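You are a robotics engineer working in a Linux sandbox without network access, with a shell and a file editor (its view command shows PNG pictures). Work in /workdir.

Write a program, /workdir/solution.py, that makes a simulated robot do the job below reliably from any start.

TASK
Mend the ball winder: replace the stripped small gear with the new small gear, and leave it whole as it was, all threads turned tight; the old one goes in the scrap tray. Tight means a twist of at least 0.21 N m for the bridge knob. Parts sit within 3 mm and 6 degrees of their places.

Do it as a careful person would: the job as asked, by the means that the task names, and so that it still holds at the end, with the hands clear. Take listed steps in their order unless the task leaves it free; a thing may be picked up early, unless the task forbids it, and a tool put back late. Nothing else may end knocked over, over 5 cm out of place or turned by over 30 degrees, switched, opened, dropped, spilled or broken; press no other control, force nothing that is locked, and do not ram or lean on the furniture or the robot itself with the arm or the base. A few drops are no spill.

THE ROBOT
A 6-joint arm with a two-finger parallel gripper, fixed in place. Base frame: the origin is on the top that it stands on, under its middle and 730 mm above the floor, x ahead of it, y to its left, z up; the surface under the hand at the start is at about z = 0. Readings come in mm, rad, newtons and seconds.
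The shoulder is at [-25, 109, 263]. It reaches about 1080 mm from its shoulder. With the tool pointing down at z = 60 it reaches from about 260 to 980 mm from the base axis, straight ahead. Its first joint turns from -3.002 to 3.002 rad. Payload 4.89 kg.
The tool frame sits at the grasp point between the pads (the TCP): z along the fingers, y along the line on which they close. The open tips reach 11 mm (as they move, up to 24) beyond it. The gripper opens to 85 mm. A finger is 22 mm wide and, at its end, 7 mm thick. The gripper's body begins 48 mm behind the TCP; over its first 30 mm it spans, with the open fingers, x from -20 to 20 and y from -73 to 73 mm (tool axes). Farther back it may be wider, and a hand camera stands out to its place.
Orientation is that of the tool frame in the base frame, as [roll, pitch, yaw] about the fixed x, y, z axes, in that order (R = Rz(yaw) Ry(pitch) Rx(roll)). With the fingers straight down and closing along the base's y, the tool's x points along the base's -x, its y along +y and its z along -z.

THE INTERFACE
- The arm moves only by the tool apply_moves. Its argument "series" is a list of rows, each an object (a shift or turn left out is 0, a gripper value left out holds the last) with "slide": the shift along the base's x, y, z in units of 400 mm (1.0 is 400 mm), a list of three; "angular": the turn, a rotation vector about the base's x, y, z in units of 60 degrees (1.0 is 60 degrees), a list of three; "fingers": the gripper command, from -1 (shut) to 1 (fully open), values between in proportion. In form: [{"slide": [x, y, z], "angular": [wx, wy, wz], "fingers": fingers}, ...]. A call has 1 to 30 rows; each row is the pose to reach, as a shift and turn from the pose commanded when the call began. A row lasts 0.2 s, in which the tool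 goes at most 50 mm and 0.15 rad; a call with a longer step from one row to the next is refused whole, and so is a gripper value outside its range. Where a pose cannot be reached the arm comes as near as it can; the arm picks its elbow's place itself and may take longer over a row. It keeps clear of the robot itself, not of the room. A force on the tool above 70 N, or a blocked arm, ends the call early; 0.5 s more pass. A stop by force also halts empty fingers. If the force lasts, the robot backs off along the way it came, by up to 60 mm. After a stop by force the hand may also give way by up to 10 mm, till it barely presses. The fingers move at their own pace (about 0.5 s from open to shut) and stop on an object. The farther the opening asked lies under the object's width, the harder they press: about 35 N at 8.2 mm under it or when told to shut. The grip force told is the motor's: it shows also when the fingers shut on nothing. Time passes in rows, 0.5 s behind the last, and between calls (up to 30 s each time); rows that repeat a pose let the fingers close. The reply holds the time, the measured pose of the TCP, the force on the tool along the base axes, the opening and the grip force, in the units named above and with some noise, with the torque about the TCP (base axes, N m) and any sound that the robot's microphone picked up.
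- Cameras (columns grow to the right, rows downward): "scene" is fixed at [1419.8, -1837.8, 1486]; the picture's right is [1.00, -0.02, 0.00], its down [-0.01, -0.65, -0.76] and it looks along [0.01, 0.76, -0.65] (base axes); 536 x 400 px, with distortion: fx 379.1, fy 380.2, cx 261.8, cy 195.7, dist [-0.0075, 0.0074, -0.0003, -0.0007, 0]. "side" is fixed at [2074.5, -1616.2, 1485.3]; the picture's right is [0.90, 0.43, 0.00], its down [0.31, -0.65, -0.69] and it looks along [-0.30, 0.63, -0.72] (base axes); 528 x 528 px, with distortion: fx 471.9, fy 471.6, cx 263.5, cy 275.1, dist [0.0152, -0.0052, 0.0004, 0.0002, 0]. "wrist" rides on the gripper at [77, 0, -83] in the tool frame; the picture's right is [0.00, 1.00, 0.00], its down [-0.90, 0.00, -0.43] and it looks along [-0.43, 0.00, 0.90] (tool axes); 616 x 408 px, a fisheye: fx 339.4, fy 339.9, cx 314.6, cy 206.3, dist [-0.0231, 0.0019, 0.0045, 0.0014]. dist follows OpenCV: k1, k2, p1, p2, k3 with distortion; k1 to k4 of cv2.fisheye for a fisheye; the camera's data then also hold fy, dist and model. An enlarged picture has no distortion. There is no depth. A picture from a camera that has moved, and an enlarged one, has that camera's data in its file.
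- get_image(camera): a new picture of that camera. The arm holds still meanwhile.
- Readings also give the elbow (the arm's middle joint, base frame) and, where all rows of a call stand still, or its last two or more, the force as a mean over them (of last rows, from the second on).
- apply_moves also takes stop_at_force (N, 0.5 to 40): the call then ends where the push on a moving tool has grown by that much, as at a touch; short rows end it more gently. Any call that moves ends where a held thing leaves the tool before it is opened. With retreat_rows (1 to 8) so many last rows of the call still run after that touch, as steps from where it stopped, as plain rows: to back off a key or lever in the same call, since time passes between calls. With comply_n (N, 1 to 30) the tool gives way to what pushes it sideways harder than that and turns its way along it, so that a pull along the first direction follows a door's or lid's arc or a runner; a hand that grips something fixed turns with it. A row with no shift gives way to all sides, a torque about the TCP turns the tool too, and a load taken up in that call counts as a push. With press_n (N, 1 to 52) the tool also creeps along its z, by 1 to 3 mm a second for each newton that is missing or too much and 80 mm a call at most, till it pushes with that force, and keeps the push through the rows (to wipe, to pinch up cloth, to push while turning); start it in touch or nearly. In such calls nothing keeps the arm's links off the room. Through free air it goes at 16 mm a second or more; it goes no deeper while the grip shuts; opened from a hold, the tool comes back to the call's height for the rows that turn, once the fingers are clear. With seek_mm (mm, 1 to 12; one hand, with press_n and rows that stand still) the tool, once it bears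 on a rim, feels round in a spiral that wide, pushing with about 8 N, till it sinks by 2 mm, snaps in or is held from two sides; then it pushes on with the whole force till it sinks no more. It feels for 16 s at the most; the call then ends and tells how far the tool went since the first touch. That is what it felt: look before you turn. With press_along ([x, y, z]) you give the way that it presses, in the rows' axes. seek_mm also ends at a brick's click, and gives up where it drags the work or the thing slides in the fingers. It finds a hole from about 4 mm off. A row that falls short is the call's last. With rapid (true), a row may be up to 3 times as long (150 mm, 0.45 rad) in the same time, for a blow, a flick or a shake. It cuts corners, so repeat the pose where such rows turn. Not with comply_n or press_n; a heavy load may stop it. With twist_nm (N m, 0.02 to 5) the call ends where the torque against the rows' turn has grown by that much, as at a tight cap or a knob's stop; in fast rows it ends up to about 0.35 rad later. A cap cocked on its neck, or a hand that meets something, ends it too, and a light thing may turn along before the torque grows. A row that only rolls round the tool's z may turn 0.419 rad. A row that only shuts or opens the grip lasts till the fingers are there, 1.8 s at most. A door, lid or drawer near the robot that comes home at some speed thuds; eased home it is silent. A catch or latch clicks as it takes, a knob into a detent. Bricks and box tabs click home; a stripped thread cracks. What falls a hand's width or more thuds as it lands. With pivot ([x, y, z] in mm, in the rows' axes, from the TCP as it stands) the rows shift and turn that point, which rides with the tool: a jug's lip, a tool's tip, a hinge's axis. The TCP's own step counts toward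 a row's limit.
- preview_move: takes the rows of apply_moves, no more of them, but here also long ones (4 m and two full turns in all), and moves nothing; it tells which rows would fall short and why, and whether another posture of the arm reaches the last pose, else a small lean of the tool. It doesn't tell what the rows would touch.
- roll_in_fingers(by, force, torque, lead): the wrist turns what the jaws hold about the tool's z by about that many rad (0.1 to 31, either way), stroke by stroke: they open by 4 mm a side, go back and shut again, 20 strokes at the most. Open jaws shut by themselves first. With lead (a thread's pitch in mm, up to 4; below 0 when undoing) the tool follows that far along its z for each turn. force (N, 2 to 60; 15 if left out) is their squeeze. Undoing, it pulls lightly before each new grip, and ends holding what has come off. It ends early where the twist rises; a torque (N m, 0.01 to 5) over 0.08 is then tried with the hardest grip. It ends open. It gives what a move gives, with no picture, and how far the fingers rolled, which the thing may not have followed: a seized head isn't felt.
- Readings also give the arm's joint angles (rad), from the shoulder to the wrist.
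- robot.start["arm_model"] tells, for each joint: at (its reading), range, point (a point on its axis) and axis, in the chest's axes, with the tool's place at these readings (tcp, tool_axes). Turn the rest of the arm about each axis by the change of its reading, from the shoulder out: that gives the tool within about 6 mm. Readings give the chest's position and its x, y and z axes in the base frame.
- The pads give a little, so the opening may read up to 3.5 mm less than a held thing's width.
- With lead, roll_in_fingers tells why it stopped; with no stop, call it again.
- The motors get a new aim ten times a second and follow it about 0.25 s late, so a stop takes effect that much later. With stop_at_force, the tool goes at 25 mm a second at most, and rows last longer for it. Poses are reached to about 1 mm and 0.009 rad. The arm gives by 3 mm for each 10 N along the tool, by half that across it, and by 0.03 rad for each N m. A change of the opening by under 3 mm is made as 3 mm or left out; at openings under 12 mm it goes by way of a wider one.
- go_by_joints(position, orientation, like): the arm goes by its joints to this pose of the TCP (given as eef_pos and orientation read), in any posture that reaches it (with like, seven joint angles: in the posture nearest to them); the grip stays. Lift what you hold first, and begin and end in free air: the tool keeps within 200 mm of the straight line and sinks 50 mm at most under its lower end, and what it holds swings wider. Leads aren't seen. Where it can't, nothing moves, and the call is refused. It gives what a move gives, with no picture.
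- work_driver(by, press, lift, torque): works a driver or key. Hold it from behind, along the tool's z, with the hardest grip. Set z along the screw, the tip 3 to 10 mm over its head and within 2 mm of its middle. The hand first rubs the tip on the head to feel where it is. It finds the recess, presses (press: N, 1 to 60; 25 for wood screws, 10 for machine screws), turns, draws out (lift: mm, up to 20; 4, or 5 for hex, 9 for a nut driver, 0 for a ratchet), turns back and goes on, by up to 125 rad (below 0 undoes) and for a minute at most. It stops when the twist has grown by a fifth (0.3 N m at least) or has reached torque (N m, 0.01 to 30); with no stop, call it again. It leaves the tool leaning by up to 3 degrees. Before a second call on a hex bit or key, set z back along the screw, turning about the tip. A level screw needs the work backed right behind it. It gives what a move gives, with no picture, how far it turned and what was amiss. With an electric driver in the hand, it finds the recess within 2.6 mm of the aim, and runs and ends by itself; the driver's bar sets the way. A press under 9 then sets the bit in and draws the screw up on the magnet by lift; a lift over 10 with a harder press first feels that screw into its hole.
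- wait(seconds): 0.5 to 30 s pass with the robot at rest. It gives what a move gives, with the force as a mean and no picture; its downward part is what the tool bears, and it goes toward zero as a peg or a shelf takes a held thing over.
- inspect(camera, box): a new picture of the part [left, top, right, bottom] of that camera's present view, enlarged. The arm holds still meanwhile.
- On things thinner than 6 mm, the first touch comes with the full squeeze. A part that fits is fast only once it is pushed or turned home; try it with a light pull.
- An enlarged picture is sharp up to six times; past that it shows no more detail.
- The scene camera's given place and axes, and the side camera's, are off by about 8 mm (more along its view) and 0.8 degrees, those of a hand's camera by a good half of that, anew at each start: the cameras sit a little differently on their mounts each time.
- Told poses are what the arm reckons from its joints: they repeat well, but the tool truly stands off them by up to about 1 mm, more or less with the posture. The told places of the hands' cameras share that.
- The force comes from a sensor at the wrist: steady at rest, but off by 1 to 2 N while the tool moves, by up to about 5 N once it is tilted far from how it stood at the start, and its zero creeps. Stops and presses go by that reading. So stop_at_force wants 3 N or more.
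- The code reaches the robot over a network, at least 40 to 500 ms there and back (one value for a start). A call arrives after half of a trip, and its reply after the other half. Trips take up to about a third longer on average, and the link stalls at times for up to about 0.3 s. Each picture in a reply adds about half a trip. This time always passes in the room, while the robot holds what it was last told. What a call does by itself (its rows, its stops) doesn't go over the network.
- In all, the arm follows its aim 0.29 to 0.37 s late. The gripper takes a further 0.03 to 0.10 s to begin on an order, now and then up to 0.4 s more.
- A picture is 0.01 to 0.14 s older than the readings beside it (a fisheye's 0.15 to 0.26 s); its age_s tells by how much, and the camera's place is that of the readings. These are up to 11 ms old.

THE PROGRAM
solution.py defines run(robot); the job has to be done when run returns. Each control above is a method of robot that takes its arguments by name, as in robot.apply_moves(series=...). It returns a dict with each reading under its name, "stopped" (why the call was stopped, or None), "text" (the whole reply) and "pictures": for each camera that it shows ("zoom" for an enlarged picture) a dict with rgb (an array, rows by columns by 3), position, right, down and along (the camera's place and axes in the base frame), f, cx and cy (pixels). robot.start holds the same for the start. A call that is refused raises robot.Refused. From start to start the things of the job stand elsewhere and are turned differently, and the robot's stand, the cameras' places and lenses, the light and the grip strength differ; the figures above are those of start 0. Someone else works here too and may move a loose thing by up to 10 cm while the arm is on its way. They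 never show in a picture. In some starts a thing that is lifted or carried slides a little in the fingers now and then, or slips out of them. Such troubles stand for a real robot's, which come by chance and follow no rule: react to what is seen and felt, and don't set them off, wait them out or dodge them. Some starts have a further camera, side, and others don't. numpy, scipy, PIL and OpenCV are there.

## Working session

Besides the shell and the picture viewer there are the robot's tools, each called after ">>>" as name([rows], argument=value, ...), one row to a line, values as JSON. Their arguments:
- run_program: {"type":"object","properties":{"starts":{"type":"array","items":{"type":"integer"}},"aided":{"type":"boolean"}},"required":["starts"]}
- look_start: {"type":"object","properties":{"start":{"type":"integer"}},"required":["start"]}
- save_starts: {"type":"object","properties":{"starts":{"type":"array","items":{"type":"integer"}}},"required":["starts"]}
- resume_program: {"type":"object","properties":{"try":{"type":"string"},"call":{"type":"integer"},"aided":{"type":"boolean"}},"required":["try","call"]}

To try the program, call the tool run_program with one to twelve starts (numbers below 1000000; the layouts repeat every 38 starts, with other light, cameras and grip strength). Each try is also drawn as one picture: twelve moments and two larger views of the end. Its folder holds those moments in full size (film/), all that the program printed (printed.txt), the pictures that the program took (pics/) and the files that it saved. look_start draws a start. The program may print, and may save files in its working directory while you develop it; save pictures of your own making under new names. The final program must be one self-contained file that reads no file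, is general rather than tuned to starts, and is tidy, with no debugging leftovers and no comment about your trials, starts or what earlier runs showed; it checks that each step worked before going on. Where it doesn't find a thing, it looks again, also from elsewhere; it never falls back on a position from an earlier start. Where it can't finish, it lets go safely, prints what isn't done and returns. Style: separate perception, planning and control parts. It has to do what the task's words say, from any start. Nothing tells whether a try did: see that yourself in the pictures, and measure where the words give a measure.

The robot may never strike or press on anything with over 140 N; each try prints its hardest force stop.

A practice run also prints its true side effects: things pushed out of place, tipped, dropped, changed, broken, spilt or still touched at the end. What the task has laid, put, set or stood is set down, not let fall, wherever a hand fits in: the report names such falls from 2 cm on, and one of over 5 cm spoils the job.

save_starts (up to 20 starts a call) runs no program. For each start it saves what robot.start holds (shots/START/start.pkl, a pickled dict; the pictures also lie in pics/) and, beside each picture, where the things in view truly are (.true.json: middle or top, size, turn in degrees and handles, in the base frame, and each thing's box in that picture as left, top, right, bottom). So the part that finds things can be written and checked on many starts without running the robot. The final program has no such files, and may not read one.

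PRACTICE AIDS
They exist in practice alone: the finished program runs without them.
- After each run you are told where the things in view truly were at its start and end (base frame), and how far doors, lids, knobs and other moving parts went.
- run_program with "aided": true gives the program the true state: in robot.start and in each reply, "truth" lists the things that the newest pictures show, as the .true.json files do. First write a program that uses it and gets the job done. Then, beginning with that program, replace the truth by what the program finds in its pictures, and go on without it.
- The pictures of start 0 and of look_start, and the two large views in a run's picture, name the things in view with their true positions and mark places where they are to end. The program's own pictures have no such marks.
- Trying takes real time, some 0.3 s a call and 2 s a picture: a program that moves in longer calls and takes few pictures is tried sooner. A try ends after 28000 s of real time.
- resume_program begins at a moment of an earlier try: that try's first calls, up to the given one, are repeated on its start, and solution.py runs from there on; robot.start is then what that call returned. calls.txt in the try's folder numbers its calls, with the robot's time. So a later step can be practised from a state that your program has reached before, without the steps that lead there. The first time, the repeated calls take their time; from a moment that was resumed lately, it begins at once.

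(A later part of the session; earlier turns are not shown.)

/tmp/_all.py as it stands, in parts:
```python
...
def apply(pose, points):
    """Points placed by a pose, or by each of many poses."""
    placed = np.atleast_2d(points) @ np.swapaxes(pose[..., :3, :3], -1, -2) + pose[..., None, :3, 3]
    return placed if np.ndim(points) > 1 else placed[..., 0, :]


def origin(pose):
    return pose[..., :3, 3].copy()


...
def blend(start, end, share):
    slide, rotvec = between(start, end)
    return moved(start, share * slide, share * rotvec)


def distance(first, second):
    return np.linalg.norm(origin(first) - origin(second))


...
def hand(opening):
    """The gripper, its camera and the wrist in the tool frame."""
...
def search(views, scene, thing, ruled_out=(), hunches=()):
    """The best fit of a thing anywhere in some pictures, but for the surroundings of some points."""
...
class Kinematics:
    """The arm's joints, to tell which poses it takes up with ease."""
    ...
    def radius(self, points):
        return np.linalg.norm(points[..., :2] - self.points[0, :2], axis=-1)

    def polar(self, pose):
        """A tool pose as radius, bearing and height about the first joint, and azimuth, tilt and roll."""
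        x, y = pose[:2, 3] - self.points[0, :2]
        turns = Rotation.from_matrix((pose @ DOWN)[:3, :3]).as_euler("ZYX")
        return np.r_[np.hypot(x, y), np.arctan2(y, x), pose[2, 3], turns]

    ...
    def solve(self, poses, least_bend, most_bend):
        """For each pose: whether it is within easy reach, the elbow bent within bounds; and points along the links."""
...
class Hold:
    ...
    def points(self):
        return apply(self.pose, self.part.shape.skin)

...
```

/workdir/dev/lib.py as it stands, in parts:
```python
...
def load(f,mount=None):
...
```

```bash
cd /workdir && cat src/f_control.py src/g_job.py
```

```text
# ======================================================================================
# Control
# ======================================================================================

FULL_OPENING = 85.0
MOST_ROWS = 30
BRISK, CAREFUL, GUARDED, FEELING = 45.0, 30.0, 5.0, 1.5   # mm a row


def spaced(path, step, swing=0.14):
    """Poses along a path, after its first, that lie at most `step` mm and `swing` rad apart."""
    legs = [max(distance(*leg) / step, np.radians(angle(*leg)) / swing) + 1e-9 for leg in zip(path, path[1:])]
    ends = np.r_[0, np.cumsum(legs)]
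    stations = np.interp(np.linspace(0, ends[-1], int(np.ceil(ends[-1])) + 1)[1:], ends, np.arange(len(path)))
    indices = np.minimum(stations.astype(int), len(legs) - 1)
    return [blend(path[index], path[index + 1], station - index) for index, station in zip(indices, stations)]


class Arm:
    """The robot's controls in terms of poses. `aim` is the pose last commanded."""

    def __init__(self, robot):
        self.robot = robot
        self.reading = robot.start
        self.aim = self.pose
        self.sounds = ""

    @property
    def pose(self):
        return tool_pose(self.reading)

    @property
    def force(self):
        return np.array(self.reading.get("mean force") or self.reading["ft_force"])

    @property
    def opening(self):
        return self.reading["width"]

    @property
    def holds(self):
        return self.reading["gripper_force"] > 10 and self.opening > 4

    def ask(self, control, **arguments):
        try:
            return getattr(self.robot, control)(**arguments)
        except self.robot.Refused as refusal:
            raise Trouble(f"the robot refused: {refusal}") from refusal

    def call(self, control, **arguments):
        """Work a control that moves; gives the reason why it stopped early, if it did."""
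        self.reading = self.ask(control, **arguments)
        self.aim = self.pose
        self.sounds += str(self.reading.get("heard") or "")
        stopped = self.reading["stopped"] or ""
        if "left the tool" in stopped:
            raise Trouble("it slipped from the fingers")
        return stopped

    def run(self, start, poses, opening=None, **limits):
        """Run from `start` through the poses, a row each. Tells whether one of the limits stopped the arm."""
        for first in range(0, len(poses), MOST_ROWS):
            batch = poses[first:first + MOST_ROWS]
            rows = [{"slide": (slide / 400).tolist(), "angular": (rotvec / np.radians(60)).tolist()}
                    for slide, rotvec in (between(start, pose) for pose in batch)]
            if opening is not None:
                rows[0]["fingers"] = 2 * opening / FULL_OPENING - 1
            stopped = self.call("apply_moves", series=rows, **limits)
            if stopped and not (limits and "asked" in stopped):
                raise Trouble(stopped)
            if stopped:
                return True
            if "out of reach" in self.reading["text"]:
                raise OutOfReach("the arm fell short")
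            start = self.aim = batch[-1]
        return False

    def follow(self, path, step, opening=None):
        """Go through free air: straight to the path's beginning, and on along it."""
        lead = spaced([self.pose, path[0]], step)
        rest = spaced(path, step) if len(path) > 1 else []
        self.run(self.pose, lead + lead[-1:] * (len(lead) > 1) + rest + path[-1:] * 2, opening)

    def creep(self, goal, force=6.0, step=GUARDED):
        """Go straight to a pose until something is touched; tells whether something was."""
        return self.run(self.pose, spaced([self.pose, goal], step, 0.05) + [goal] * 2, stop_at_force=force)

    def push(self, slide, step=FEELING, **limits):
        """Shift the aim, so that the arm's give loads whatever the tool is in touch with."""
        goal = moved(self.aim, slide)
        return self.run(self.aim, spaced([self.aim, goal], step) + [goal] * 2, **limits)

    def grip(self, opening):
        self.run(self.aim, [self.aim] * 3, opening)

    def shut_on(self, width):
        """Shut the fingers; tells whether they met something of that width."""
        self.grip(0)
        return self.holds and abs(self.opening - width) < 4.5

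    def seek(self):
        self.call("apply_moves", series=[{}] * 3, press_n=8, press_along=[0, 0, -1], seek_mm=5)


class Eyes:
    """The wrist camera."""

    def __init__(self, arm):
        self.arm = arm
        self.mount = LEVEL

    def look(self):
        picture = self.arm.ask("get_image", camera="wrist")["pictures"]["wrist"]
        return View(picture, self.arm.pose, self.arm.opening, self.mount)

    def zoom(self, view, shape, pose, margin=0.6):
        """An enlarged picture of a shape, from where the view was taken."""
        size = np.array(view.rgb.shape[1::-1])
        pixels = np.clip(view.project(apply(pose, shape.skin)), 0, size)
        half = np.clip(margin * np.ptp(pixels, axis=0).max(), 55, 150)
        middle = np.clip((pixels.min(axis=0) + pixels.max(axis=0)) / 2, half, size - half)
        box = np.r_[middle - half, middle + half].astype(int).tolist()
        picture = self.arm.ask("inspect", camera="wrist", box=box)["pictures"]["zoom"]
        return View(picture, self.arm.pose, self.arm.opening, self.mount)



class Mender:
    """The job, step by step. A step that fails raises Trouble."""

    ATTEMPTS = 10
    TIGHT = 0.38   # N m

    def __init__(self, robot):
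        self.arm = Arm(robot)
        self.eyes = Eyes(self.arm)
        self.scene = Scene()
        self.planner = Planner(robot.start, self.scene)

    @property
    def hold(self):
        return self.scene.hold

    # ---- Getting about ----

    def lift(self):
        """Raise the held part clear of all that is under it; tells whether it came."""
        start = self.arm.pose
        for _ in range(3):
            rise = intrusion(self.scene.relief(4), self.arm.pose, self.hold.points) + HEADROOM
            if rise < 4:
                return True
            if self.arm.creep(raised(self.arm.pose, rise), 12):
                self.arm.creep(start)
                return False
            self.look()
        return False

    def fly(self, goal, opening=None):
        """Go to a pose, or to as near over it as the way is free."""
        load = hand(round(max(self.arm.opening, opening or 0))).skin
        if self.hold:
            if not self.lift():
                raise Trouble("it does not come off")
            load = np.vstack([load, self.hold.points])
        path = self.planner.route(self.arm.pose, goal, load)
        try:
            self.arm.follow(path, CAREFUL if self.hold else BRISK, opening)
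        except OutOfReach:
            self.arm.creep(self.planner.way_out(self.arm.pose))
            raise

    def travel(self, goal, opening=None):
        self.fly(goal, opening)
        if distance(self.arm.pose, goal) > 3 and self.arm.creep(goal):
            raise Obstacle("the hand met something on its way")

    # ---- Looking ----

    def look(self):
        """A picture. It brings the held part's pose up to date, and notes which loose things have left their places."""
        view = self.eyes.look()
        if self.hold:
            part, held = self.hold.part, self.hold.pose
            if not self.arm.holds:
                raise Trouble("it is no longer between the fingers")
            fit = sight_in_hand([self.eyes.zoom(view, part.shape, view.tool @ held), view], self.scene, part, held)
            if fit.support > POSSIBLE:
                self.scene.hold = Hold(part, fit.pose, self.hold.width)
            view.load = [(part.shape, view.tool @ self.hold.pose)]
        self.scene.missed.update(thing for thing in self.scene.loose() if is_gone(view, self.scene, thing))
        return view

    def tour(self, poses):
        """Pictures from those of the poses that there are, and that the arm gets to."""
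        for pose in (pose for pose in poses if pose is not None):
            with suppress(OutOfReach):
                self.fly(pose, None if self.hold else FULL_OPENING)
                yield self.look()

    def examine(self, thing, guess):
        """Near pictures, from several sides, of the place where a thing is guessed to be."""
        views = []
        for view in self.tour(self.planner.sides(thing.middle(guess), 170 + 1.5 * thing.shape.size)):
            views += [view, self.eyes.zoom(view, thing.shape, guess, 0.8)]
            views[-1].load = view.load
        return views

    def sightings(self, thing, rounds):
        """Fits from near by of whatever may be a thing in some rounds of pictures."""
        ruled_out = []
        for views in rounds:
            for _ in range(3):
                hint = search(views, self.scene, thing, ruled_out)
                if hint.support > POSSIBLE:
                    near = self.examine(thing, hint.pose)
                    yield search(near, self.scene, thing, hunches=[hint.pose])
                    views = views + near[::2]
                ruled_out.append(thing.middle(hint.pose))

    def find(self, thing, views=()):
        """Look for a thing in the pictures given, over the place where it was, and then all over the mat."""
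        self.scene.missed.add(thing)
        tours = [self.planner.overviews(places) for places in self.planner.OVERVIEWS]
        if thing in self.scene.poses:
            tours.insert(0, [self.planner.viewpoint(thing.middle(self.scene.poses[thing]) * [1, 1, 0], 320)])
            if thing is not WINDER:
                del self.scene.poses[thing]
        best = NO_FIT
        for fit in self.sightings(thing, chain([views], (list(self.tour(poses)) for poses in tours))):
            best = best_of([best, fit])
            if best.support > LIKELY:
                break
        if best.support < SURE:
            raise Trouble(f"the {thing.name} was not found")
        self.scene.put(thing, best.pose)

    def take_stock(self, look_round=False):
        """Find the things that have been missed."""
        views = list(self.tour(self.planner.overviews(self.planner.OVERVIEWS[0]))) if look_round else ()
        for thing in (WINDER, TRAY, OLD_GEAR, NEW_GEAR, *COVERING):
            if thing in self.scene.missed:
                self.find(thing, views)

    def locate(self, thing):
        """Bring a thing's pose up to date from where the hand is; tells whether it is still where it was."""
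        before, view = self.scene.poses[thing], self.look()
        height = self.scene.height_on_post(thing)
        for each in (thing,) if height is None else (WINDER, thing):
            if height is None or each is WINDER:
                fit = sight([view], self.scene, each, self.scene.poses[each])
            else:
                fit = sight_on_post([view], self.scene, each, height)
            if stands(fit, [view], self.scene, each):
                self.scene.put(each, fit.pose)
            elif not is_hidden(view, self.scene, each):
                self.find(each)
                return False
        return alike(before, self.scene.poses[thing], 5, 15)

    def survey(self):
        """Find the winder, calibrate the camera on it, and find the mat, the new gear and the tray."""
        fits = map(search_winder, self.tour(self.planner.lookouts()))
        fit = next((fit for fit in fits if fit.support > LIKELY), None)
        if fit is None:
            raise Trouble("the winder was not found")
        self.scene.put(WINDER, fit.pose)
        self.scene.fixtures = [(BACKDROP, fit.pose)]
        for part in (*COVERING, OLD_GEAR):
            self.scene.put(part, self.scene.home(part))
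        overviews = list(self.tour(self.planner.overviews(self.planner.OVERVIEWS[0])))
        sides = list(self.tour(self.planner.sides(apply(fit.pose, (45, 0, 30)), 330)))
        fit = calibrate(overviews + sides, fit.pose) if overviews else NO_FIT
        if fit.support < SURE:
            raise Trouble("the pictures of the winder do not agree")
        self.eyes.mount = fit.mount
        self.scene.put(WINDER, fit.pose)
        self.scene.map_mat(overviews)
        self.find(TRAY, overviews)
        self.find(NEW_GEAR, overviews)

    # ---- Taking and letting go ----

    def centre_on(self, part):
        """With the open fingers about a part's place, tell whether it is still there, and centre them on it."""
        tool, pose, view = self.arm.aim, self.scene.poses[part], self.look()
        if is_hidden(view, self.scene, part):
            return True
        views = [self.eyes.zoom(view, part.shape, pose), view]
        fit = sight(views, self.scene, part, pose)
        goal = carried(tool, fit.pose @ inverse(pose))
        if distance(goal, tool) > 3 or not stands(fit, views, self.scene, part):
            return False
        self.scene.put(part, fit.pose)
        self.arm.creep(goal, step=FEELING)
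        return True

    def reach_for(self, part):
        """Bring the open fingers round a part, following it if it is moved meanwhile. Gives the hold to come."""
        for _ in range(self.ATTEMPTS):
            (tool, hold), pose = self.planner.grasp(part), self.scene.poses[part]
            self.travel(standoff(tool), hold.opening)
            if not self.locate(part):
                continue
            tool = carried(tool, self.scene.poses[part] @ inverse(pose))
            self.arm.follow([standoff(tool)], CAREFUL)
            self.arm.creep(tool)
            if distance(self.arm.pose, tool) < 2.5 and self.centre_on(part):
                held = inverse(self.arm.pose) @ self.scene.poses[part]
                return Hold(part, held, hold.width, hold.opening - hold.width)
            self.planner.failed_grasps.append(tool)
            self.arm.follow([standoff(tool)], CAREFUL)
        raise Trouble("the hand does not get round it")

    def pop_off(self):
        """Pull the gripped part out of its snap fit. If it stays behind, let go, so that it can be gripped anew."""
        self.arm.sounds = ""
        self.arm.push(14 * UP, stop_at_force=24)
        if "pop" not in self.arm.sounds:
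            self.look()
            if self.above_home() < 7:
                self.release()
                raise Trouble("it does not pop off")

    def take(self, part):
        """Grip a part and lift it clear of its post or of the ground."""
        self.scene.hold = self.reach_for(part)
        on_post = self.scene.height_on_post(part) is not None
        self.scene.missed.discard(part)
        del self.scene.poses[part]
        if part.joint == "screws" and on_post:
            self.unscrew()
        elif not self.arm.shut_on(self.hold.width):
            self.release()
            raise Trouble("the fingers missed it")
        if part.joint == "snaps" and on_post:
            self.pop_off()
        if not self.lift():
            raise Trouble("it does not come off")

    def release(self):
        """Open the fingers and draw them back."""
        hold, self.scene.hold = self.hold, None
        self.scene.put(hold.part, self.arm.pose @ hold.pose)
        self.arm.grip(hold.opening)
        self.arm.follow([standoff(self.arm.pose)], CAREFUL / 2)

    def set_down(self, place):
        """Lower the held part, which hangs over the place, until it is borne; let go, and see how it lies."""
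        part, tool = self.hold.part, self.hold.tool(place)
        ground = under(self.scene.relief(), part.middle(place))
        if self.arm.creep(raised(tool, 5)) or not self.arm.creep(raised(tool, -14), 4, FEELING):
            raise Obstacle("it did not come to stand where expected")
        self.release()
        self.scene.put(part, raised(levelled(place), ground - place[2, 3]) if lean(place) < STEADY else place)
        self.locate(part)

    def park(self):
        """Stand the held part on a free place of the mat."""
        part = self.hold.part
        for _ in range(self.ATTEMPTS):
            planned, place = self.hold, self.planner.parking(self.hold)
            self.planner.tried_spots.append(part.middle(place))
            self.travel(planned.tool(raised(place, HEADROOM + 3)))
            self.look()
            if alike(planned.pose, self.hold.pose, 4, 5):
                break
        self.set_down(place)
        if lean(self.scene.poses[part]) > UPRIGHT:
            raise Trouble("it does not stand upright yet")

    def scrap(self):
        part = self.hold.part
        for _ in range(self.ATTEMPTS):
            self.travel(standoff(self.hold.tool(raised(self.planner.place_in_tray(self.hold), 40))))
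            if self.locate(TRAY):
                break
        place = self.planner.place_in_tray(self.hold)
        self.travel(self.hold.tool(raised(place, 40)))
        self.set_down(place)
        self.locate(TRAY)
        if not self.scene.is_in_tray(part):
            raise Trouble("it is not in the scrap tray")

    # ---- Putting parts on ----

    def above_home(self):
        return origin(inverse(self.scene.home(self.hold.part)) @ self.arm.pose @ self.hold.pose)[2]

    def line_up(self, tip):
        """Hold the part right over a post, a little above its tip."""
        part = self.hold.part
        spin = turn("z", np.ptp(SWEEP) * (part.joint == "screws"))

        def aim():
            if not self.hold.is_usual:
                raise Trouble("it has to be set down and taken anew")
            return self.hold.tool(raised(self.scene.home(part), tip + HEADROOM - part.home[2, 3]) @ spin)

        if tip == part.tips[0]:
            self.travel(aim())
        for _ in range(self.ATTEMPTS):
            if distance(self.arm.pose, aim()) > 3 and self.arm.creep(aim()):
                raise Trouble("it met something over its post")
            if not self.locate(WINDER):
                raise Trouble("the winder has been moved")
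            close = alike(self.arm.pose, aim(), 2, 1.5)
            self.arm.creep(aim(), step=FEELING)
            if close:
                return
        raise Trouble("it does not line up with its post")

    def slide_on(self, rest):
        """Lower the held part on its post, giving way to the side, till it bears at most `rest` above its home."""
        part, unloaded, sought = self.hold.part, self.arm.force, 0
        for _ in range(25):
            height = self.above_home()
            at_tip = min(abs(height + part.home[2, 3] - tip) for tip in part.tips) < HEADROOM + 2
            slow = at_tip or height < rest + 14
            depth = 18 if slow else min(height - rest - 10, 45)
            aside = (self.arm.force - unloaded) * [1, 1, 0]
            if np.linalg.norm(aside) > 2:
                self.arm.push(0.12 * aside)
            if not self.arm.push(-depth * UP, FEELING if slow else GUARDED, stop_at_force=7):
                continue
            stuck = height - self.above_home() < 1.5
            if stuck:
                self.look()
            if self.above_home() < rest:
                return
            if stuck:
                sought += 1
                if sought > 2:
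                    break
                self.arm.seek()
        raise Trouble("it does not go down on its post")

    def snap_on(self):
        for depth in (7, 2, 2):
            self.arm.push(-depth * UP, 1.0)
            if "snap" in self.arm.sounds:
                break
        self.arm.push(origin(self.arm.pose) - origin(self.arm.aim))
        if "snap" not in self.arm.sounds:
            raise Trouble("it does not snap home")

    def put_on(self):
        part = self.hold.part
        for tip in part.tips:
            self.line_up(tip)
        self.arm.sounds = ""
        self.slide_on({"slides": 2.0, "snaps": 3.5, "screws": 10.0}[part.joint])
        if part.joint == "snaps":
            self.snap_on()
        if part.joint == "screws":
            self.screw_on()
        self.release()
        self.scene.put(part, self.scene.home(part))
        self.locate(part)
        if not self.scene.is_home(part):
            raise Trouble("it does not sit in its place")

    # ---- The knobs ----

    def knob_hand(self, centre, azimuth):
        return shift(*centre) @ facing(self.planner.along + FRONT + azimuth)

    def regrip(self, centre, azimuth):
        """Open the fingers, swing them round the knob to an azimuth, and shut them."""
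        here, there = moved(self.arm.aim, centre - origin(self.arm.aim)), self.knob_hand(centre, azimuth)
        self.arm.run(self.arm.aim, [here] * 2 + spaced([here, there], BRISK, 0.4) + [there], self.hold.opening - 2)
        if not self.arm.shut_on(self.hold.width):
            raise Trouble("the fingers missed it")

    def stroke(self, centre, azimuth, load=0.0, **limits):
        """Turn the gripped knob to an azimuth, then pull it by `load` mm of the arm's give."""
        goal = self.knob_hand(centre, azimuth)
        rows = spaced([self.arm.aim, goal], BRISK, 0.4) + [raised(goal, load)] * 3
        return self.arm.run(self.arm.aim, rows, **limits)

    def unscrew(self):
        """Turn the knob that the fingers are round off its stud."""
        self.arm.aim = self.arm.pose
        centre, unloaded = origin(self.arm.pose), self.arm.force
        for _ in range(30):
            self.regrip(centre, SWEEP[0])
            centre = centre + LEAD * UP
            self.stroke(centre + 0.5 * UP, SWEEP[1], load=3.0)
            if self.arm.pose[2, 3] > centre[2] + 2.2 and self.arm.force[2] > unloaded[2] - 2.5:
                return
        raise Trouble("it does not come off its stud")

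    def screw_on(self):
        """Turn the held knob, which rests on its stud, down to the bridge and tight."""
        centre, unloaded = origin(self.arm.pose), self.arm.force
        self.arm.push(-UP)
        self.stroke(centre - (LEAD + 1) * UP, SWEEP[0], load=4.0)
        if self.arm.force[2] > unloaded[2] - 3:
            raise Trouble("its thread does not take")
        centre = centre - LEAD * UP
        for _ in range(25):
            self.regrip(centre, SWEEP[1])
            centre = centre - LEAD * UP
            if self.stroke(centre - 0.5 * UP, SWEEP[0], twist_nm=0.15):
                break
        if abs(self.above_home()) > 2.5:
            raise Trouble("it did not come down to the bridge")
        there, tight = self.knob_hand(origin(self.arm.pose), 125), 0
        for _ in range(5):
            self.arm.grip(self.hold.opening - 2)
            self.arm.run(self.arm.pose, spaced([self.arm.pose, there], BRISK, 0.4) + [there])
            stopped = self.arm.call("roll_in_fingers", by=1.2, force=60, torque=self.TIGHT, lead=THREAD_PITCH)
            tight = tight + 1 if "torque asked" in stopped else 0
            if tight == 2:
                return
        raise Trouble("it does not get tight")

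    # ---- The whole job ----

    def recover(self, part, trouble):
        """After a trouble, free the hand and see where things are. Tells whether the part has been parked for that."""
        if self.hold and not (self.arm.holds and self.lift()):
            self.release()
        held = self.hold is not None
        if held and isinstance(trouble, Obstacle):
            self.take_stock(look_round=True)
        if held:
            self.park()
        else:
            self.find(part)
        self.take_stock(look_round=True)
        return held

    def move(self, part, deliver):
        """Take a part and deliver it, trying anew after each trouble."""
        self.planner.tried_spots, self.planner.failed_grasps, last_trouble = [], [], None
        for _ in range(self.ATTEMPTS):
            try:
                if not (last_trouble and self.recover(part, last_trouble) and deliver == self.park):
                    self.take_stock()
                    self.take(part)
                    self.take_stock()
                    deliver()
                return
            except Trouble as trouble:
                print(f"{part.name}: {trouble}")
                last_trouble = trouble
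        raise Trouble(f"the {part.name} could not be moved")

    def check_scrap(self):
        self.take_stock(look_round=True)
        if not self.scene.is_in_tray(OLD_GEAR):
            self.move(OLD_GEAR, self.scrap)

    def steps(self):
        """The job's steps in their order: what each is called, and what does it."""
        moves = [("take off the", part, self.park) for part in COVERING] + [("scrap the", OLD_GEAR, self.scrap)]
        moves += [("put on the", part, self.put_on) for part in (NEW_GEAR, *reversed(COVERING))]
        moves = [(f"{words} {part.name}", partial(self.move, part, deliver)) for words, part, deliver in moves]
        return [("survey the bench", self.survey), *moves, ("check the scrap tray", self.check_scrap)]

    def withdraw(self):
        """Set down whatever is still held, and take the hand away."""
        with suppress(Trouble):
            if self.hold and self.arm.holds:
                self.park()
        with suppress(Trouble):
            if self.hold:
                if self.arm.holds:
                    self.arm.creep(raised(self.arm.pose, -self.arm.pose[2, 3]), 4)
                self.release()
            if WINDER in self.scene.poses:
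                next(self.tour(self.planner.overviews([(45, 0)])), None)


def run(robot):
    mender = Mender(robot)
    steps = mender.steps()
    try:
        while steps:
            steps[0][1]()
            del steps[0]
        print("The winder is mended.")
    except Trouble as trouble:
        print(f"Stopped, because {trouble}. Not done: {', '.join(words for words, _ in steps)}.")
    finally:
        mender.withdraw()
```

```bash
cd /workdir && export OMP_NUM_THREADS=1; python3 dev/bound2.py; cat dev/bound.py; cat src/d_scene.py
```

```text
254
r z bear az tilt elbow | hand: col sho upp | links: col sho upp
(array([ 9, 19, 14, 17, 20, 16, 16, 20, 97,  0,  0]), array([235, 240, 245, 250, 255, 260, 265, 270, 275, 280, 285, 290]))
248 300 71 58 29 215 | 229 201 201 | 388 388 327
323 306 66 117 20 216 | 278 268 273 | 385 385 325
391 330 61 -7 -12 217 | 334 326 332 | 384 384 324
371 310 64 124 -2 219 | 315 286 286 | 377 377 320
141 321 69 57 51 221 | 137 108 107 | 370 364 316
388 319 62 -94 8 221 | 349 307 307 | 368 368 315
414 316 75 45 -11 221 | 339 311 306 | 369 369 315
346 287 66 102 7 222 | 303 272 272 | 366 366 313
419 318 72 39 -14 222 | 341 313 309 | 363 363 312
165 305 54 88 52 224 | 135 129 160 | 357 356 307
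213 322 20 -63 53 225 | 169 85 80 | 354 342 305
357 296 62 129 -5 225 | 296 266 266 | 354 354 306
274 262 70 -103 -21 225 | 257 222 222 | 353 353 305
299 317 39 123 43 228 | 250 249 271 | 342 342 297
196 260 73 79 39 228 | 181 148 151 | 342 342 297
104 319 14 39 59 229 | 99 82 115 | 339 328 295
320 261 63 -69 -13 229 | 269 247 249 | 337 337 294
96 324 51 63 46 230 | 102 76 97 | 334 326 292
205 309 64 -15 35 230 | 160 83 83 | 336 333 293
112 319 18 52 47 232 | 97 87 121 | 328 325 287
110 294 56 69 56 232 | 99 75 102 | 328 322 287
138 261 51 31 56 232 | 114 84 85 | 329 327 288
126 313 33 84 63 232 | 95 94 141 | 328 321 288
110 322 35 34 31 232 | 117 74 85 | 329 325 288
206 254 56 -114 -30 234 | 188 155 158 | 321 321 282
236 261 24 -60 55 234 | 177 84 84 | 320 319 282
130 307 46 -134 -27 235 | 128 78 85 | 318 317 280
140 320 45 55 15 236 | 135 80 85 | 313 313 276
338 247 68 -25 8 236 | 269 231 231 | 313 313 276
168 269 51 105 55 237 | 120 120 164 | 310 310 274
195 326 23 70 -5 238 | 162 86 86 | 307 307 272
210 315 20 -93 11 238 | 161 84 84 | 304 304 269
302 294 40 -50 -43 238 | 242 242 264 | 307 307 272
235 233 41 -43 57 239 | 173 85 85 | 303 302 269
165 319 41 68 6 239 | 145 84 87 | 302 302 268
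230 218 11 -72 60 240 | 169 87 87 | 297 296 264
206 275 22 -54 25 240 | 150 86 87 | 298 298 265
162 304 49 51 10 240 | 156 86 86 | 298 298 265
161 281 40 -12 21 241 | 115 81 86 | 293 293 261
176 309 24 32 4 241 | 166 89 89 | 294 294 262
163 106 38 41 59 241 | 151 178 188 | 296 296 263
160 299 36 -131 -12 241 | 145 86 88 | 293 293 261
175 235 54 -91 -42 241 | 137 131 148 | 294 294 262
198 213 70 -103 -33 241 | 182 155 155 | 294 294 262
249 263 43 -55 40 242 | 179 87 87 | 289 289 258
256 265 71 -31 49 242 | 181 85 85 | 292 290 260
121 274 20 49 42 242 | 90 74 109 | 291 291 260
364 245 73 11 -15 242 | 287 269 269 | 292 291 260
191 218 49 -18 53 242 | 139 87 89 | 292 292 260
376 247 66 27 -13 243 | 289 251 251 | 288 288 257
201 107 59 -4 63 243 | 150 155 155 | 287 287 256
348 226 70 -92 4 243 | 291 256 256 | 287 287 257
233 208 65 83 24 243 | 196 180 180 | 288 288 257
186 293 35 -45 6 244 | 134 83 89 | 283 283 253
160 260 45 8 22 245 | 122 89 89 | 280 279 251
268 282 54 118 -43 245 | 187 88 88 | 281 279 252
159 268 41 39 17 246 | 149 88 89 | 276 276 248
166 276 25 31 11 246 | 148 88 88 | 273 273 246
179 250 29 96 50 247 | 127 128 164 | 270 270 243
199 290 41 -98 2 247 | 157 90 90 | 272 272 245
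251 274 51 117 -27 247 | 177 91 91 | 272 272 245
132 270 12 77 56 247 | 81 81 133 | 272 272 244
199 193 57 -21 56 248 | 142 90 90 | 269 269 242
133 262 29 -130 -27 248 | 108 75 89 | 269 269 242
242 226 28 115 -40 248 | 172 87 87 | 266 266 240
111 123 26 21 65 249 | 102 133 146 | 262 262 236
488 39 64 -110 61 249 | 213 200 113 | 186 260 181
246 279 50 -76 21 249 | 178 88 88 | 265 265 239
272 283 29 -101 36 250 | 192 84 84 | 259 258 234
296 315 43 -96 59 250 | 204 93 77 | 258 224 224
137 60 34 -12 64 251 | 94 148 148 | 254 254 230
166 31 25 73 60 251 | 121 209 235 | 253 255 231
135 254 33 -117 -27 251 | 103 77 93 | 257 257 233
152 216 17 -32 35 251 | 106 90 90 | 255 255 231
202 280 48 61 -5 251 | 144 85 85 | 256 256 232
293 215 50 135 21 251 | 222 214 220 | 254 254 230
212 233 37 -46 22 252 | 146 85 87 | 252 251 228
191 264 31 -53 5 252 | 129 81 89 | 253 253 229
151 219 59 16 30 252 | 109 90 90 | 250 250 227
128 26 71 99 61 253 | 98 186 205 | 246 248 226
134 134 52 17 55 253 | 98 109 112 | 246 246 224
252 198 57 78 10 253 | 185 174 174 | 246 246 224
251 283 25 57 -23 253 | 165 81 81 | 250 249 226
187 216 39 -32 29 253 | 127 84 91 | 247 247 224
151 185 30 -37 52 254 | 99 85 83 | 243 243 221
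143 269 22 -83 -36 255 | 90 89 122 | 239 238 217
199 98 50 -27 59 255 | 142 121 121 | 240 240 218
122 201 52 -117 -39 255 | 106 84 90 | 240 240 219
215 85 72 -6 56 255 | 157 137 137 | 242 242 220
90 172 57 47 58 255 | 78 87 90 | 239 239 218
266 240 34 95 -28 256 | 181 94 94 | 237 237 216
211 256 34 -128 4 256 | 167 87 87 | 235 235 214
113 194 23 75 57 257 | 67 85 115 | 231 231 211
141 205 24 12 27 257 | 116 85 85 | 234 233 213
210 44 43 117 60 257 | 156 228 255 | 229 231 211
174 178 65 3 38 257 | 123 85 85 | 234 234 214
212 284 52 25 -16 258 | 140 86 86 | 229 229 209
171 144 62 -13 57 258 | 116 84 84 | 230 230 210
297 288 56 -95 50 258 | 188 84 76 | 230 202 202
101 167 11 24 53 258 | 85 96 104 | 229 229 209
168 105 38 -42 64 259 | 111 95 95 | 224 224 205
151 134 45 99 56 259 | 103 147 162 | 226 226 207
184 255 20 -51 -5 259 | 117 85 85 | 226 226 206
218 233 40 98 -2 259 | 151 97 97 | 223 223 204
164 116 44 -28 59 259 | 112 94 94 | 226 226 207
246 270 19 29 -21 260 | 136 86 89 | 221 221 202
204 232 38 -93 -3 260 | 146 95 97 | 221 221 202
155 59 58 83 46 260 | 126 163 186 | 220 220 201
165 84 42 -18 51 261 | 115 113 114 | 218 218 199
477 98 61 -115 61 261 | 201 168 88 | 173 215 155
259 165 63 -61 -13 261 | 201 177 181 | 217 217 199
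232 208 31 -67 16 261 | 157 91 91 | 218 218 200
114 158 44 22 45 261 | 89 79 93 | 218 218 200
197 168 23 -31 23 262 | 146 87 87 | 214 214 196
244 244 56 82 -15 262 | 147 87 87 | 213 213 195
257 204 19 86 -24 263 | 172 91 91 | 211 211 194
272 257 27 53 -31 263 | 155 77 77 | 210 209 192
202 182 42 -6 15 263 | 152 87 87 | 210 210 193
205 156 54 -23 33 263 | 143 84 84 | 209 209 192
243 241 27 125 39 263 | 170 167 194 | 209 208 191
117 180 34 74 42 264 | 78 85 99 | 204 204 187
210 170 19 -38 15 265 | 152 88 88 | 201 201 185
182 191 28 16 10 266 | 113 76 87 | 198 198 182
213 142 22 -72 48 266 | 141 81 81 | 196 196 181
183 287 31 -25 -29 266 | 120 85 85 | 196 196 181
180 199 49 132 52 266 | 118 121 162 | 197 197 181
196 154 53 99 25 267 | 151 138 144 | 195 195 179
125 165 29 34 30 267 | 94 76 86 | 194 194 178
171 95 75 -66 -37 268 | 130 165 170 | 191 190 175
230 176 35 116 -19 268 | 154 86 86 | 191 190 175
132 150 68 -63 -43 268 | 87 108 122 | 188 188 173
434 38 34 38 -40 268 | 212 181 118 | 163 188 174
354 25 34 -17 -40 268 | 229 187 122 | 161 190 175
193 173 11 127 -14 269 | 130 90 90 | 188 187 173
205 117 15 -66 37 269 | 141 85 85 | 185 184 170
306 239 59 -85 46 269 | 190 77 77 | 186 185 172
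118 179 10 61 38 269 | 72 76 97 | 184 184 170
297 245 74 99 -40 270 | 169 81 81 | 183 182 168
237 61 57 -47 59 270 | 157 123 123 | 183 183 168
159 214 22 -82 -18 270 | 93 70 87 | 181 181 166
130 36 64 88 44 270 | 103 147 175 | 182 181 167
183 195 44 -77 -10 270 | 122 85 87 | 181 181 167
188 37 42 92 37 271 | 141 187 217 | 179 179 165
250 142 57 -57 61 271 | 157 83 83 | 179 179 165
183 291 32 -22 -36 271 | 117 85 87 | 177 177 163
296 68 15 128 55 271 | 203 201 136 | 155 176 163
199 155 45 26 10 271 | 122 81 87 | 178 177 164
230 70 59 -37 48 272 | 156 116 116 | 176 176 162
162 242 19 -60 -30 272 | 93 82 112 | 175 175 161
185 198 38 126 5 272 | 112 71 85 | 174 174 160
172 85 36 -20 34 272 | 123 87 88 | 173 173 160
446 89 66 -90 56 272 | 210 184 115 | 152 172 159
157 280 14 127 47 273 | 85 85 146 | 169 169 156
235 128 30 -84 61 274 | 143 81 81 | 166 166 153
162 221 23 -63 -24 274 | 92 75 106 | 168 168 155
293 163 62 -64 61 274 | 189 83 83 | 168 168 155
133 42 48 33 38 274 | 113 119 129 | 166 166 153
147 168 34 -101 -21 275 | 104 74 86 | 162 162 149
194 179 30 -65 -2 275 | 120 75 84 | 162 162 149
179 86 33 -88 -37 275 | 129 166 179 | 164 164 151
121 54 26 -17 44 275 | 79 95 98 | 164 163 151
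238 174 24 -109 11 275 | 163 86 86 | 163 163 150
185 43 21 100 51 275 | 125 193 201 | 163 164 151
[[ 140   22   11 -124  -42  276  102   86   86  141  145  134]
 [ 158   30   13 -108  -39  277  115   92   98  145  146  134]
 [ 275  103   42  -11    1  278  198  182  165  151  151  140]
 [ 377  177   68  128   45  279  233  204  187  154  154  142]
 [ 424  248   73  135   55  279  241  206  190  158  158  146]]
exec(open('/workdir/dev/lib.py').read()); import re, collections
def ik(K,poses):
    seen=[]; old=K.forward
    K.forward=lambda a:(seen.append(a.copy()),old(a))[1]
    ok,links=K.solve(poses,0.1); K.forward=old
    return ok,seen[-1],links
rows=[]; why=collections.Counter()
for r in ('052_start2','052_start0'):
    out,st=pickle.load(open(f'/workdir/runs/{r}/bound.pk','rb')); K=Kinematics(st)
    for poses,t in out:
        m=re.search(r'\(row (\d): ([^;]*); short by ([\d.]+) mm and ([\d.]+)',t)
        why[(m.group(1),m.group(2)) if m else t[:50]]+=1
        if m and m.group(1)=='2':
            d=float(m.group(3)); a,b=poses; p=blend(b,a,d/distance(a,b)); ok,ang,links=ik(K,[p]); pol=K.polar(p)
            w=links[0,31]; 
            rows.append((r[-1],m.group(2)[:28],bool(ok[0]),*pol[[0,2]].round(),*np.degrees(pol[[1,3,4]]).round(),*ang[0].round(2),np.hypot(*(w-K.points[0])[:2]).round(),w[2].round()))
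print(why); pickle.dump(rows,open('/tmp/rows.pk','wb'))
bad=[r for r in rows if r[2]]; print(len(rows),len(bad))
for r in sorted(bad,key=lambda r:r[10])[:70]: print(*r)
print(np.histogram([r[10] for r in bad],np.arange(1.5,2.9,0.1)))

class Scene:
    """What is known of the bench: where the things and the mat are, and what the hand holds."""

    def __init__(self):
        self.poses = {}
        self.missed = set()   # the things that are not where they were seen last
        self.hold = None      # of the part that is between the fingers
        self.fixtures = []
        self.mat = np.zeros(GRID.shape[:2], np.uint8)

    def home(self, part):
        return self.poses[WINDER] @ part.home

    def height_on_post(self, part):
        """How far above its home a part is on its post; None if it is elsewhere."""
        if not isinstance(part, Part) or part not in self.poses:
            return None
        *aside, height = origin(inverse(self.home(part)) @ self.poses[part])
        threaded = np.hypot(*aside) < 4 and lean(self.poses[part]) < UPRIGHT
        return height if threaded and -4 < height < part.tips[0] - part.home[2, 3] + 2 else None

    def is_home(self, part):
        height = self.height_on_post(part)
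        return height is not None and abs(height) < 2.0

    def put(self, thing, pose):
        """Note a thing's pose. The winder takes along what is on its posts."""
        if thing is WINDER and WINDER in self.poses:
            for part in [part for part in self.poses if self.height_on_post(part) is not None]:
                self.poses[part] = pose @ inverse(self.poses[WINDER]) @ self.poses[part]
        self.poses[thing] = pose
        self.missed.discard(thing)

    def loose(self):
        return [thing for thing in self.poses if thing is not WINDER and self.height_on_post(thing) is None]

    def is_in_tray(self, part):
        *aside, height = part.middle(inverse(self.poses[TRAY]) @ self.poses[part])
        return np.abs(aside).max() < 30 and height < 35

    def members(self, thing):
        """The things that are seen as one with a thing, each with its pose in that thing's frame."""
        return {thing: LEVEL} | {part: part.home for part in self.poses if thing is WINDER and self.is_home(part)}

    def solids(self, without=()):
        return [(thing.shape, pose) for thing, pose in self.poses.items() if thing not in without] + self.fixtures

    def room(self, points):
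        """How far, at least, some points are from the mat and from all things."""
        gaps = [-piece.depth(apply(inverse(pose), points)) for shape, pose in self.solids() for piece in shape.pieces]
        return np.min([points[..., 2] - MAT_TOP, *gaps], axis=0)

    def relief(self, margin=0.0, without=(), extra=()):
        """A map of the heights of the bench and all on it, each thing widened by the margin."""
        chart = np.float32(self.mat * MAT_TOP if self.mat.any() else self.mat + MAT_TOP)
        pieces = [apply(pose, piece.points) for shape, pose in [*self.solids(without), *extra]
                  for piece in shape.pieces if shape not in without]
        for points in sorted(pieces, key=lambda points: points[:, 2].max()):
            paint(chart, cells(points), points[:, 2].max(), margin)
        return chart

    def inland(self):
        """A map of how far each place lies inside the mat's edge; below 0 outside, and 0 while the mat is unknown."""
        inside, outside = (cv2.distanceTransform(chart, cv2.DIST_L2, 5) for chart in (self.mat, 1 - self.mat))
        return CELL * (inside - outside) if self.mat.any() else inside

    def map_mat(self, views):
        points = np.c_[GRID[2::4, 2::4].reshape(-1, 2), np.full(self.mat.size // 16, MAT_TOP)]
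        green = np.zeros(len(points), bool)
        for view in views:
            eye = origin(view.camera)
            seen = np.linalg.norm(points - eye, axis=1) < 2 * eye[2]
            seen[seen] = view.visible(points[seen])
            green |= seen & pick(view.shows(GREEN), view.project(points))
        green = cv2.morphologyEx(np.uint8(green).reshape(len(GRID) // 4, -1), cv2.MORPH_OPEN, np.ones((3, 3)))
        _, labels, stats, _ = cv2.connectedComponentsWithStats(green)
        paint(self.mat, cells(points[labels.ravel() == 1 + stats[1:, cv2.CC_STAT_AREA].argmax()]), 1, 2)
```

```bash
cd /workdir && export OMP_NUM_THREADS=1; cat > /tmp/e5.py <<'E'
exec(open('/workdir/dev/lib.py').read()); import re
def ik(K,poses):
    seen=[]; old=K.forward
    K.forward=lambda a:(seen.append((a.copy(),old(a))),seen[-1][1])[1]
    ok,links=K.solve(poses,0.1,3); K.forward=old
    a,(tools,jac,joints)=seen[-1]
    return np.linalg.norm(origin(tools)-origin(np.array(poses)),axis=1)<1,a,links,joints
def seg(P,a,b):
    t=np.clip((P-a)@(b-a)/((b-a)@(b-a)),0,1); return np.linalg.norm(P-(a+t[:,None]*(b-a)),axis=1).min()
out,st=pickle.load(open('/workdir/runs/052_start2/bound.pk','rb')); K=Kinematics(st); R=[]
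print(K.points.round(), len(hand(85).skin), len(hand(85).hull))
for p in hand(85).pieces: print(p.points.min(0).round(),p.points.max(0).round())
for poses,t in out:
    m=re.search(r'\(row (\d): ([^;]*); short by ([\d.]+) mm and ([\d.]+)',t)
    if m and m.group(1)=='2' and 'body' in m.group(2):
        d=float(m.group(3)); a,b=poses; p=blend(b,a,d/distance(a,b)); ok,ang,links,J=ik(K,[p]); pol=K.polar(p)
        if not ok[0]: continue
        H=apply(p,hand(85).skin); L=links[0,23:]; foot=np.r_[K.points[0,:2],0]; hub=K.points[0]; sh=J[1][0]; el=links[0,7]
        back=ang[0,1]-np.interp(ang[0,0],*K.MOST_BACKWARD)
        R.append([pol[0],pol[2],*np.degrees(pol[[1,3,4]]),*ang[0,:3]*100,back*100,*[seg(H,*s) for s in ((foot,hub),(hub,sh),(sh,el))],K.radius(links[0][links[0,:,2]<200]).min(initial=999)])
R=np.array(R).round().astype(int)
rest=R[(R[:,7]<276)&(R[:,10:12].min(1)>100)]
print('r z bear az tilt | q1 q2 q3 back | col sho upp | low')
for r in rest[np.argsort(rest[:,8])]: print(*r[:5],'|',*r[5:9],'|',*r[9:12],'|',r[12])
E
python3 /tmp/e5.py
```

```text
[[  60.    0.  263.]
 [ -76.  -26.  263.]
 [  71.  -94.  677.]
 [  -1.  285.  610.]
 [-126.  262.  610.]
 [-144.  360.  510.]] 5260 44
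[ -20.  -38. -103.] [ 20.  38. -48.]
[ -48.  -48. -290.] [  48.   48. -103.]
[ -53.  -15. -121.] [-31.  15. -84.]
[  35.  -14. -125.] [ 97.  14. -84.]
[-12. -58. -34.] [ 12. -42.  11.]
[-18. -73. -80.] [ 18. -10. -31.]
[-12.  42. -34.] [12. 58. 11.]
[-18.  10. -80.] [ 18.  73. -31.]
r z bear az tilt | q1 q2 q3 back | col sho upp | low
243 241 27 125 39 | 55 -48 263 -29 | 170 167 194 | 999
252 198 57 78 10 | 57 -43 253 -24 | 185 174 174 | 999
206 254 56 -114 -30 | 62 -37 234 -18 | 188 155 158 | 999
357 296 62 129 -5 | 64 -36 225 -17 | 296 266 266 | 999
179 250 29 96 50 | 64 -36 247 -17 | 127 128 164 | 999
196 154 53 99 25 | 68 -35 267 -16 | 151 138 144 | 999
338 247 68 -25 8 | 67 -34 236 -15 | 269 231 231 | 999
388 319 62 -94 8 | 67 -34 221 -15 | 349 307 307 | 999
141 321 69 57 51 | 67 -34 221 -15 | 137 108 107 | 999
293 215 50 135 21 | 72 -33 251 -14 | 222 214 220 | 999
371 310 64 124 -2 | 72 -32 219 -13 | 315 286 286 | 999
348 226 70 -92 4 | 79 -31 243 -12 | 291 256 256 | 999
259 165 63 -61 -13 | 78 -31 261 -12 | 201 177 181 | 999
302 294 40 -50 -43 | 80 -31 238 -12 | 242 242 264 | 999
175 235 54 -91 -42 | 81 -31 241 -12 | 137 131 148 | 999
233 208 65 83 24 | 81 -30 243 -11 | 196 180 180 | 999
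391 330 61 -7 -12 | 83 -30 217 -11 | 334 326 332 | 999
320 261 63 -69 -13 | 83 -30 229 -11 | 269 247 249 | 999
248 300 71 58 29 | 79 -30 215 -11 | 229 201 201 | 999
376 247 66 27 -13 | 84 -30 243 -11 | 289 251 251 | 999
299 317 39 123 43 | 77 -30 228 -11 | 250 249 271 | 999
198 213 70 -103 -33 | 85 -29 241 -10 | 182 155 155 | 999
180 199 49 132 52 | 110 -29 266 -10 | 118 121 162 | 999
274 262 70 -103 -21 | 87 -29 225 -10 | 257 222 222 | 999
346 287 66 102 7 | 82 -29 222 -10 | 303 272 272 | 999
165 305 54 88 52 | 86 -29 224 -10 | 135 129 160 | 999
196 260 73 79 39 | 92 -28 228 -9 | 181 148 151 | 999
364 245 73 11 -15 | 102 -28 242 -9 | 287 269 269 | 999
414 316 75 45 -11 | 100 -28 221 -9 | 339 311 306 | 999
323 306 66 117 20 | 96 -28 216 -9 | 278 268 273 | 999
168 269 51 105 55 | 97 -28 237 -9 | 120 120 164 | 999
419 318 72 39 -14 | 96 -28 222 -9 | 341 313 309 | 999
132 150 68 -63 -43 | 114 -26 268 -7 | 87 108 122 | 999
171 95 75 -66 -37 | 115 2 268 21 | 130 165 170 | 999
134 134 52 17 55 | 10 5 253 24 | 98 109 112 | 999
151 134 45 99 56 | 89 7 259 26 | 103 147 162 | 999
179 86 33 -88 -37 | 55 8 275 27 | 129 166 179 | 999
165 84 42 -18 51 | -28 17 261 36 | 115 113 114 | 999
230 70 59 -37 48 | -19 17 272 36 | 156 116 116 | 999
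133 42 48 33 38 | 20 22 274 41 | 113 119 129 | 999
111 123 26 21 65 | -2 24 249 43 | 102 133 146 | 999
199 98 50 -27 59 | -25 24 255 43 | 142 121 121 | 999
215 85 72 -6 56 | 18 27 255 46 | 157 137 137 | 999
155 59 58 83 46 | 82 29 260 48 | 126 163 186 | 999
163 106 38 41 59 | 32 30 241 49 | 151 178 188 | 999
201 107 59 -4 63 | 7 31 243 50 | 150 155 155 | 999
130 36 64 88 44 | 88 36 270 55 | 103 147 175 | 999
188 37 42 92 37 | 64 36 271 55 | 141 187 217 | 999
237 61 57 -47 59 | -33 37 270 56 | 157 123 123 | 267
137 60 34 -12 64 | -32 46 251 65 | 94 148 148 | 316
185 43 21 100 51 | 57 54 275 73 | 125 193 201 | 286
166 31 25 73 60 | 51 56 251 75 | 121 209 235 | 310
210 44 43 117 60 | 98 56 257 75 | 156 228 255 | 304
128 26 71 99 61 | 112 58 253 77 | 98 186 205 | 301
446 89 66 -90 56 | 34 89 272 108 | 210 184 115 | 152
296 68 15 128 55 | 47 89 271 108 | 203 201 136 | 155
434 38 34 38 -40 | 5 93 268 112 | 212 181 118 | 163
354 25 34 -17 -40 | 53 96 268 115 | 229 187 122 | 161
488 39 64 -110 61 | 53 123 249 142 | 213 200 113 | 186
```

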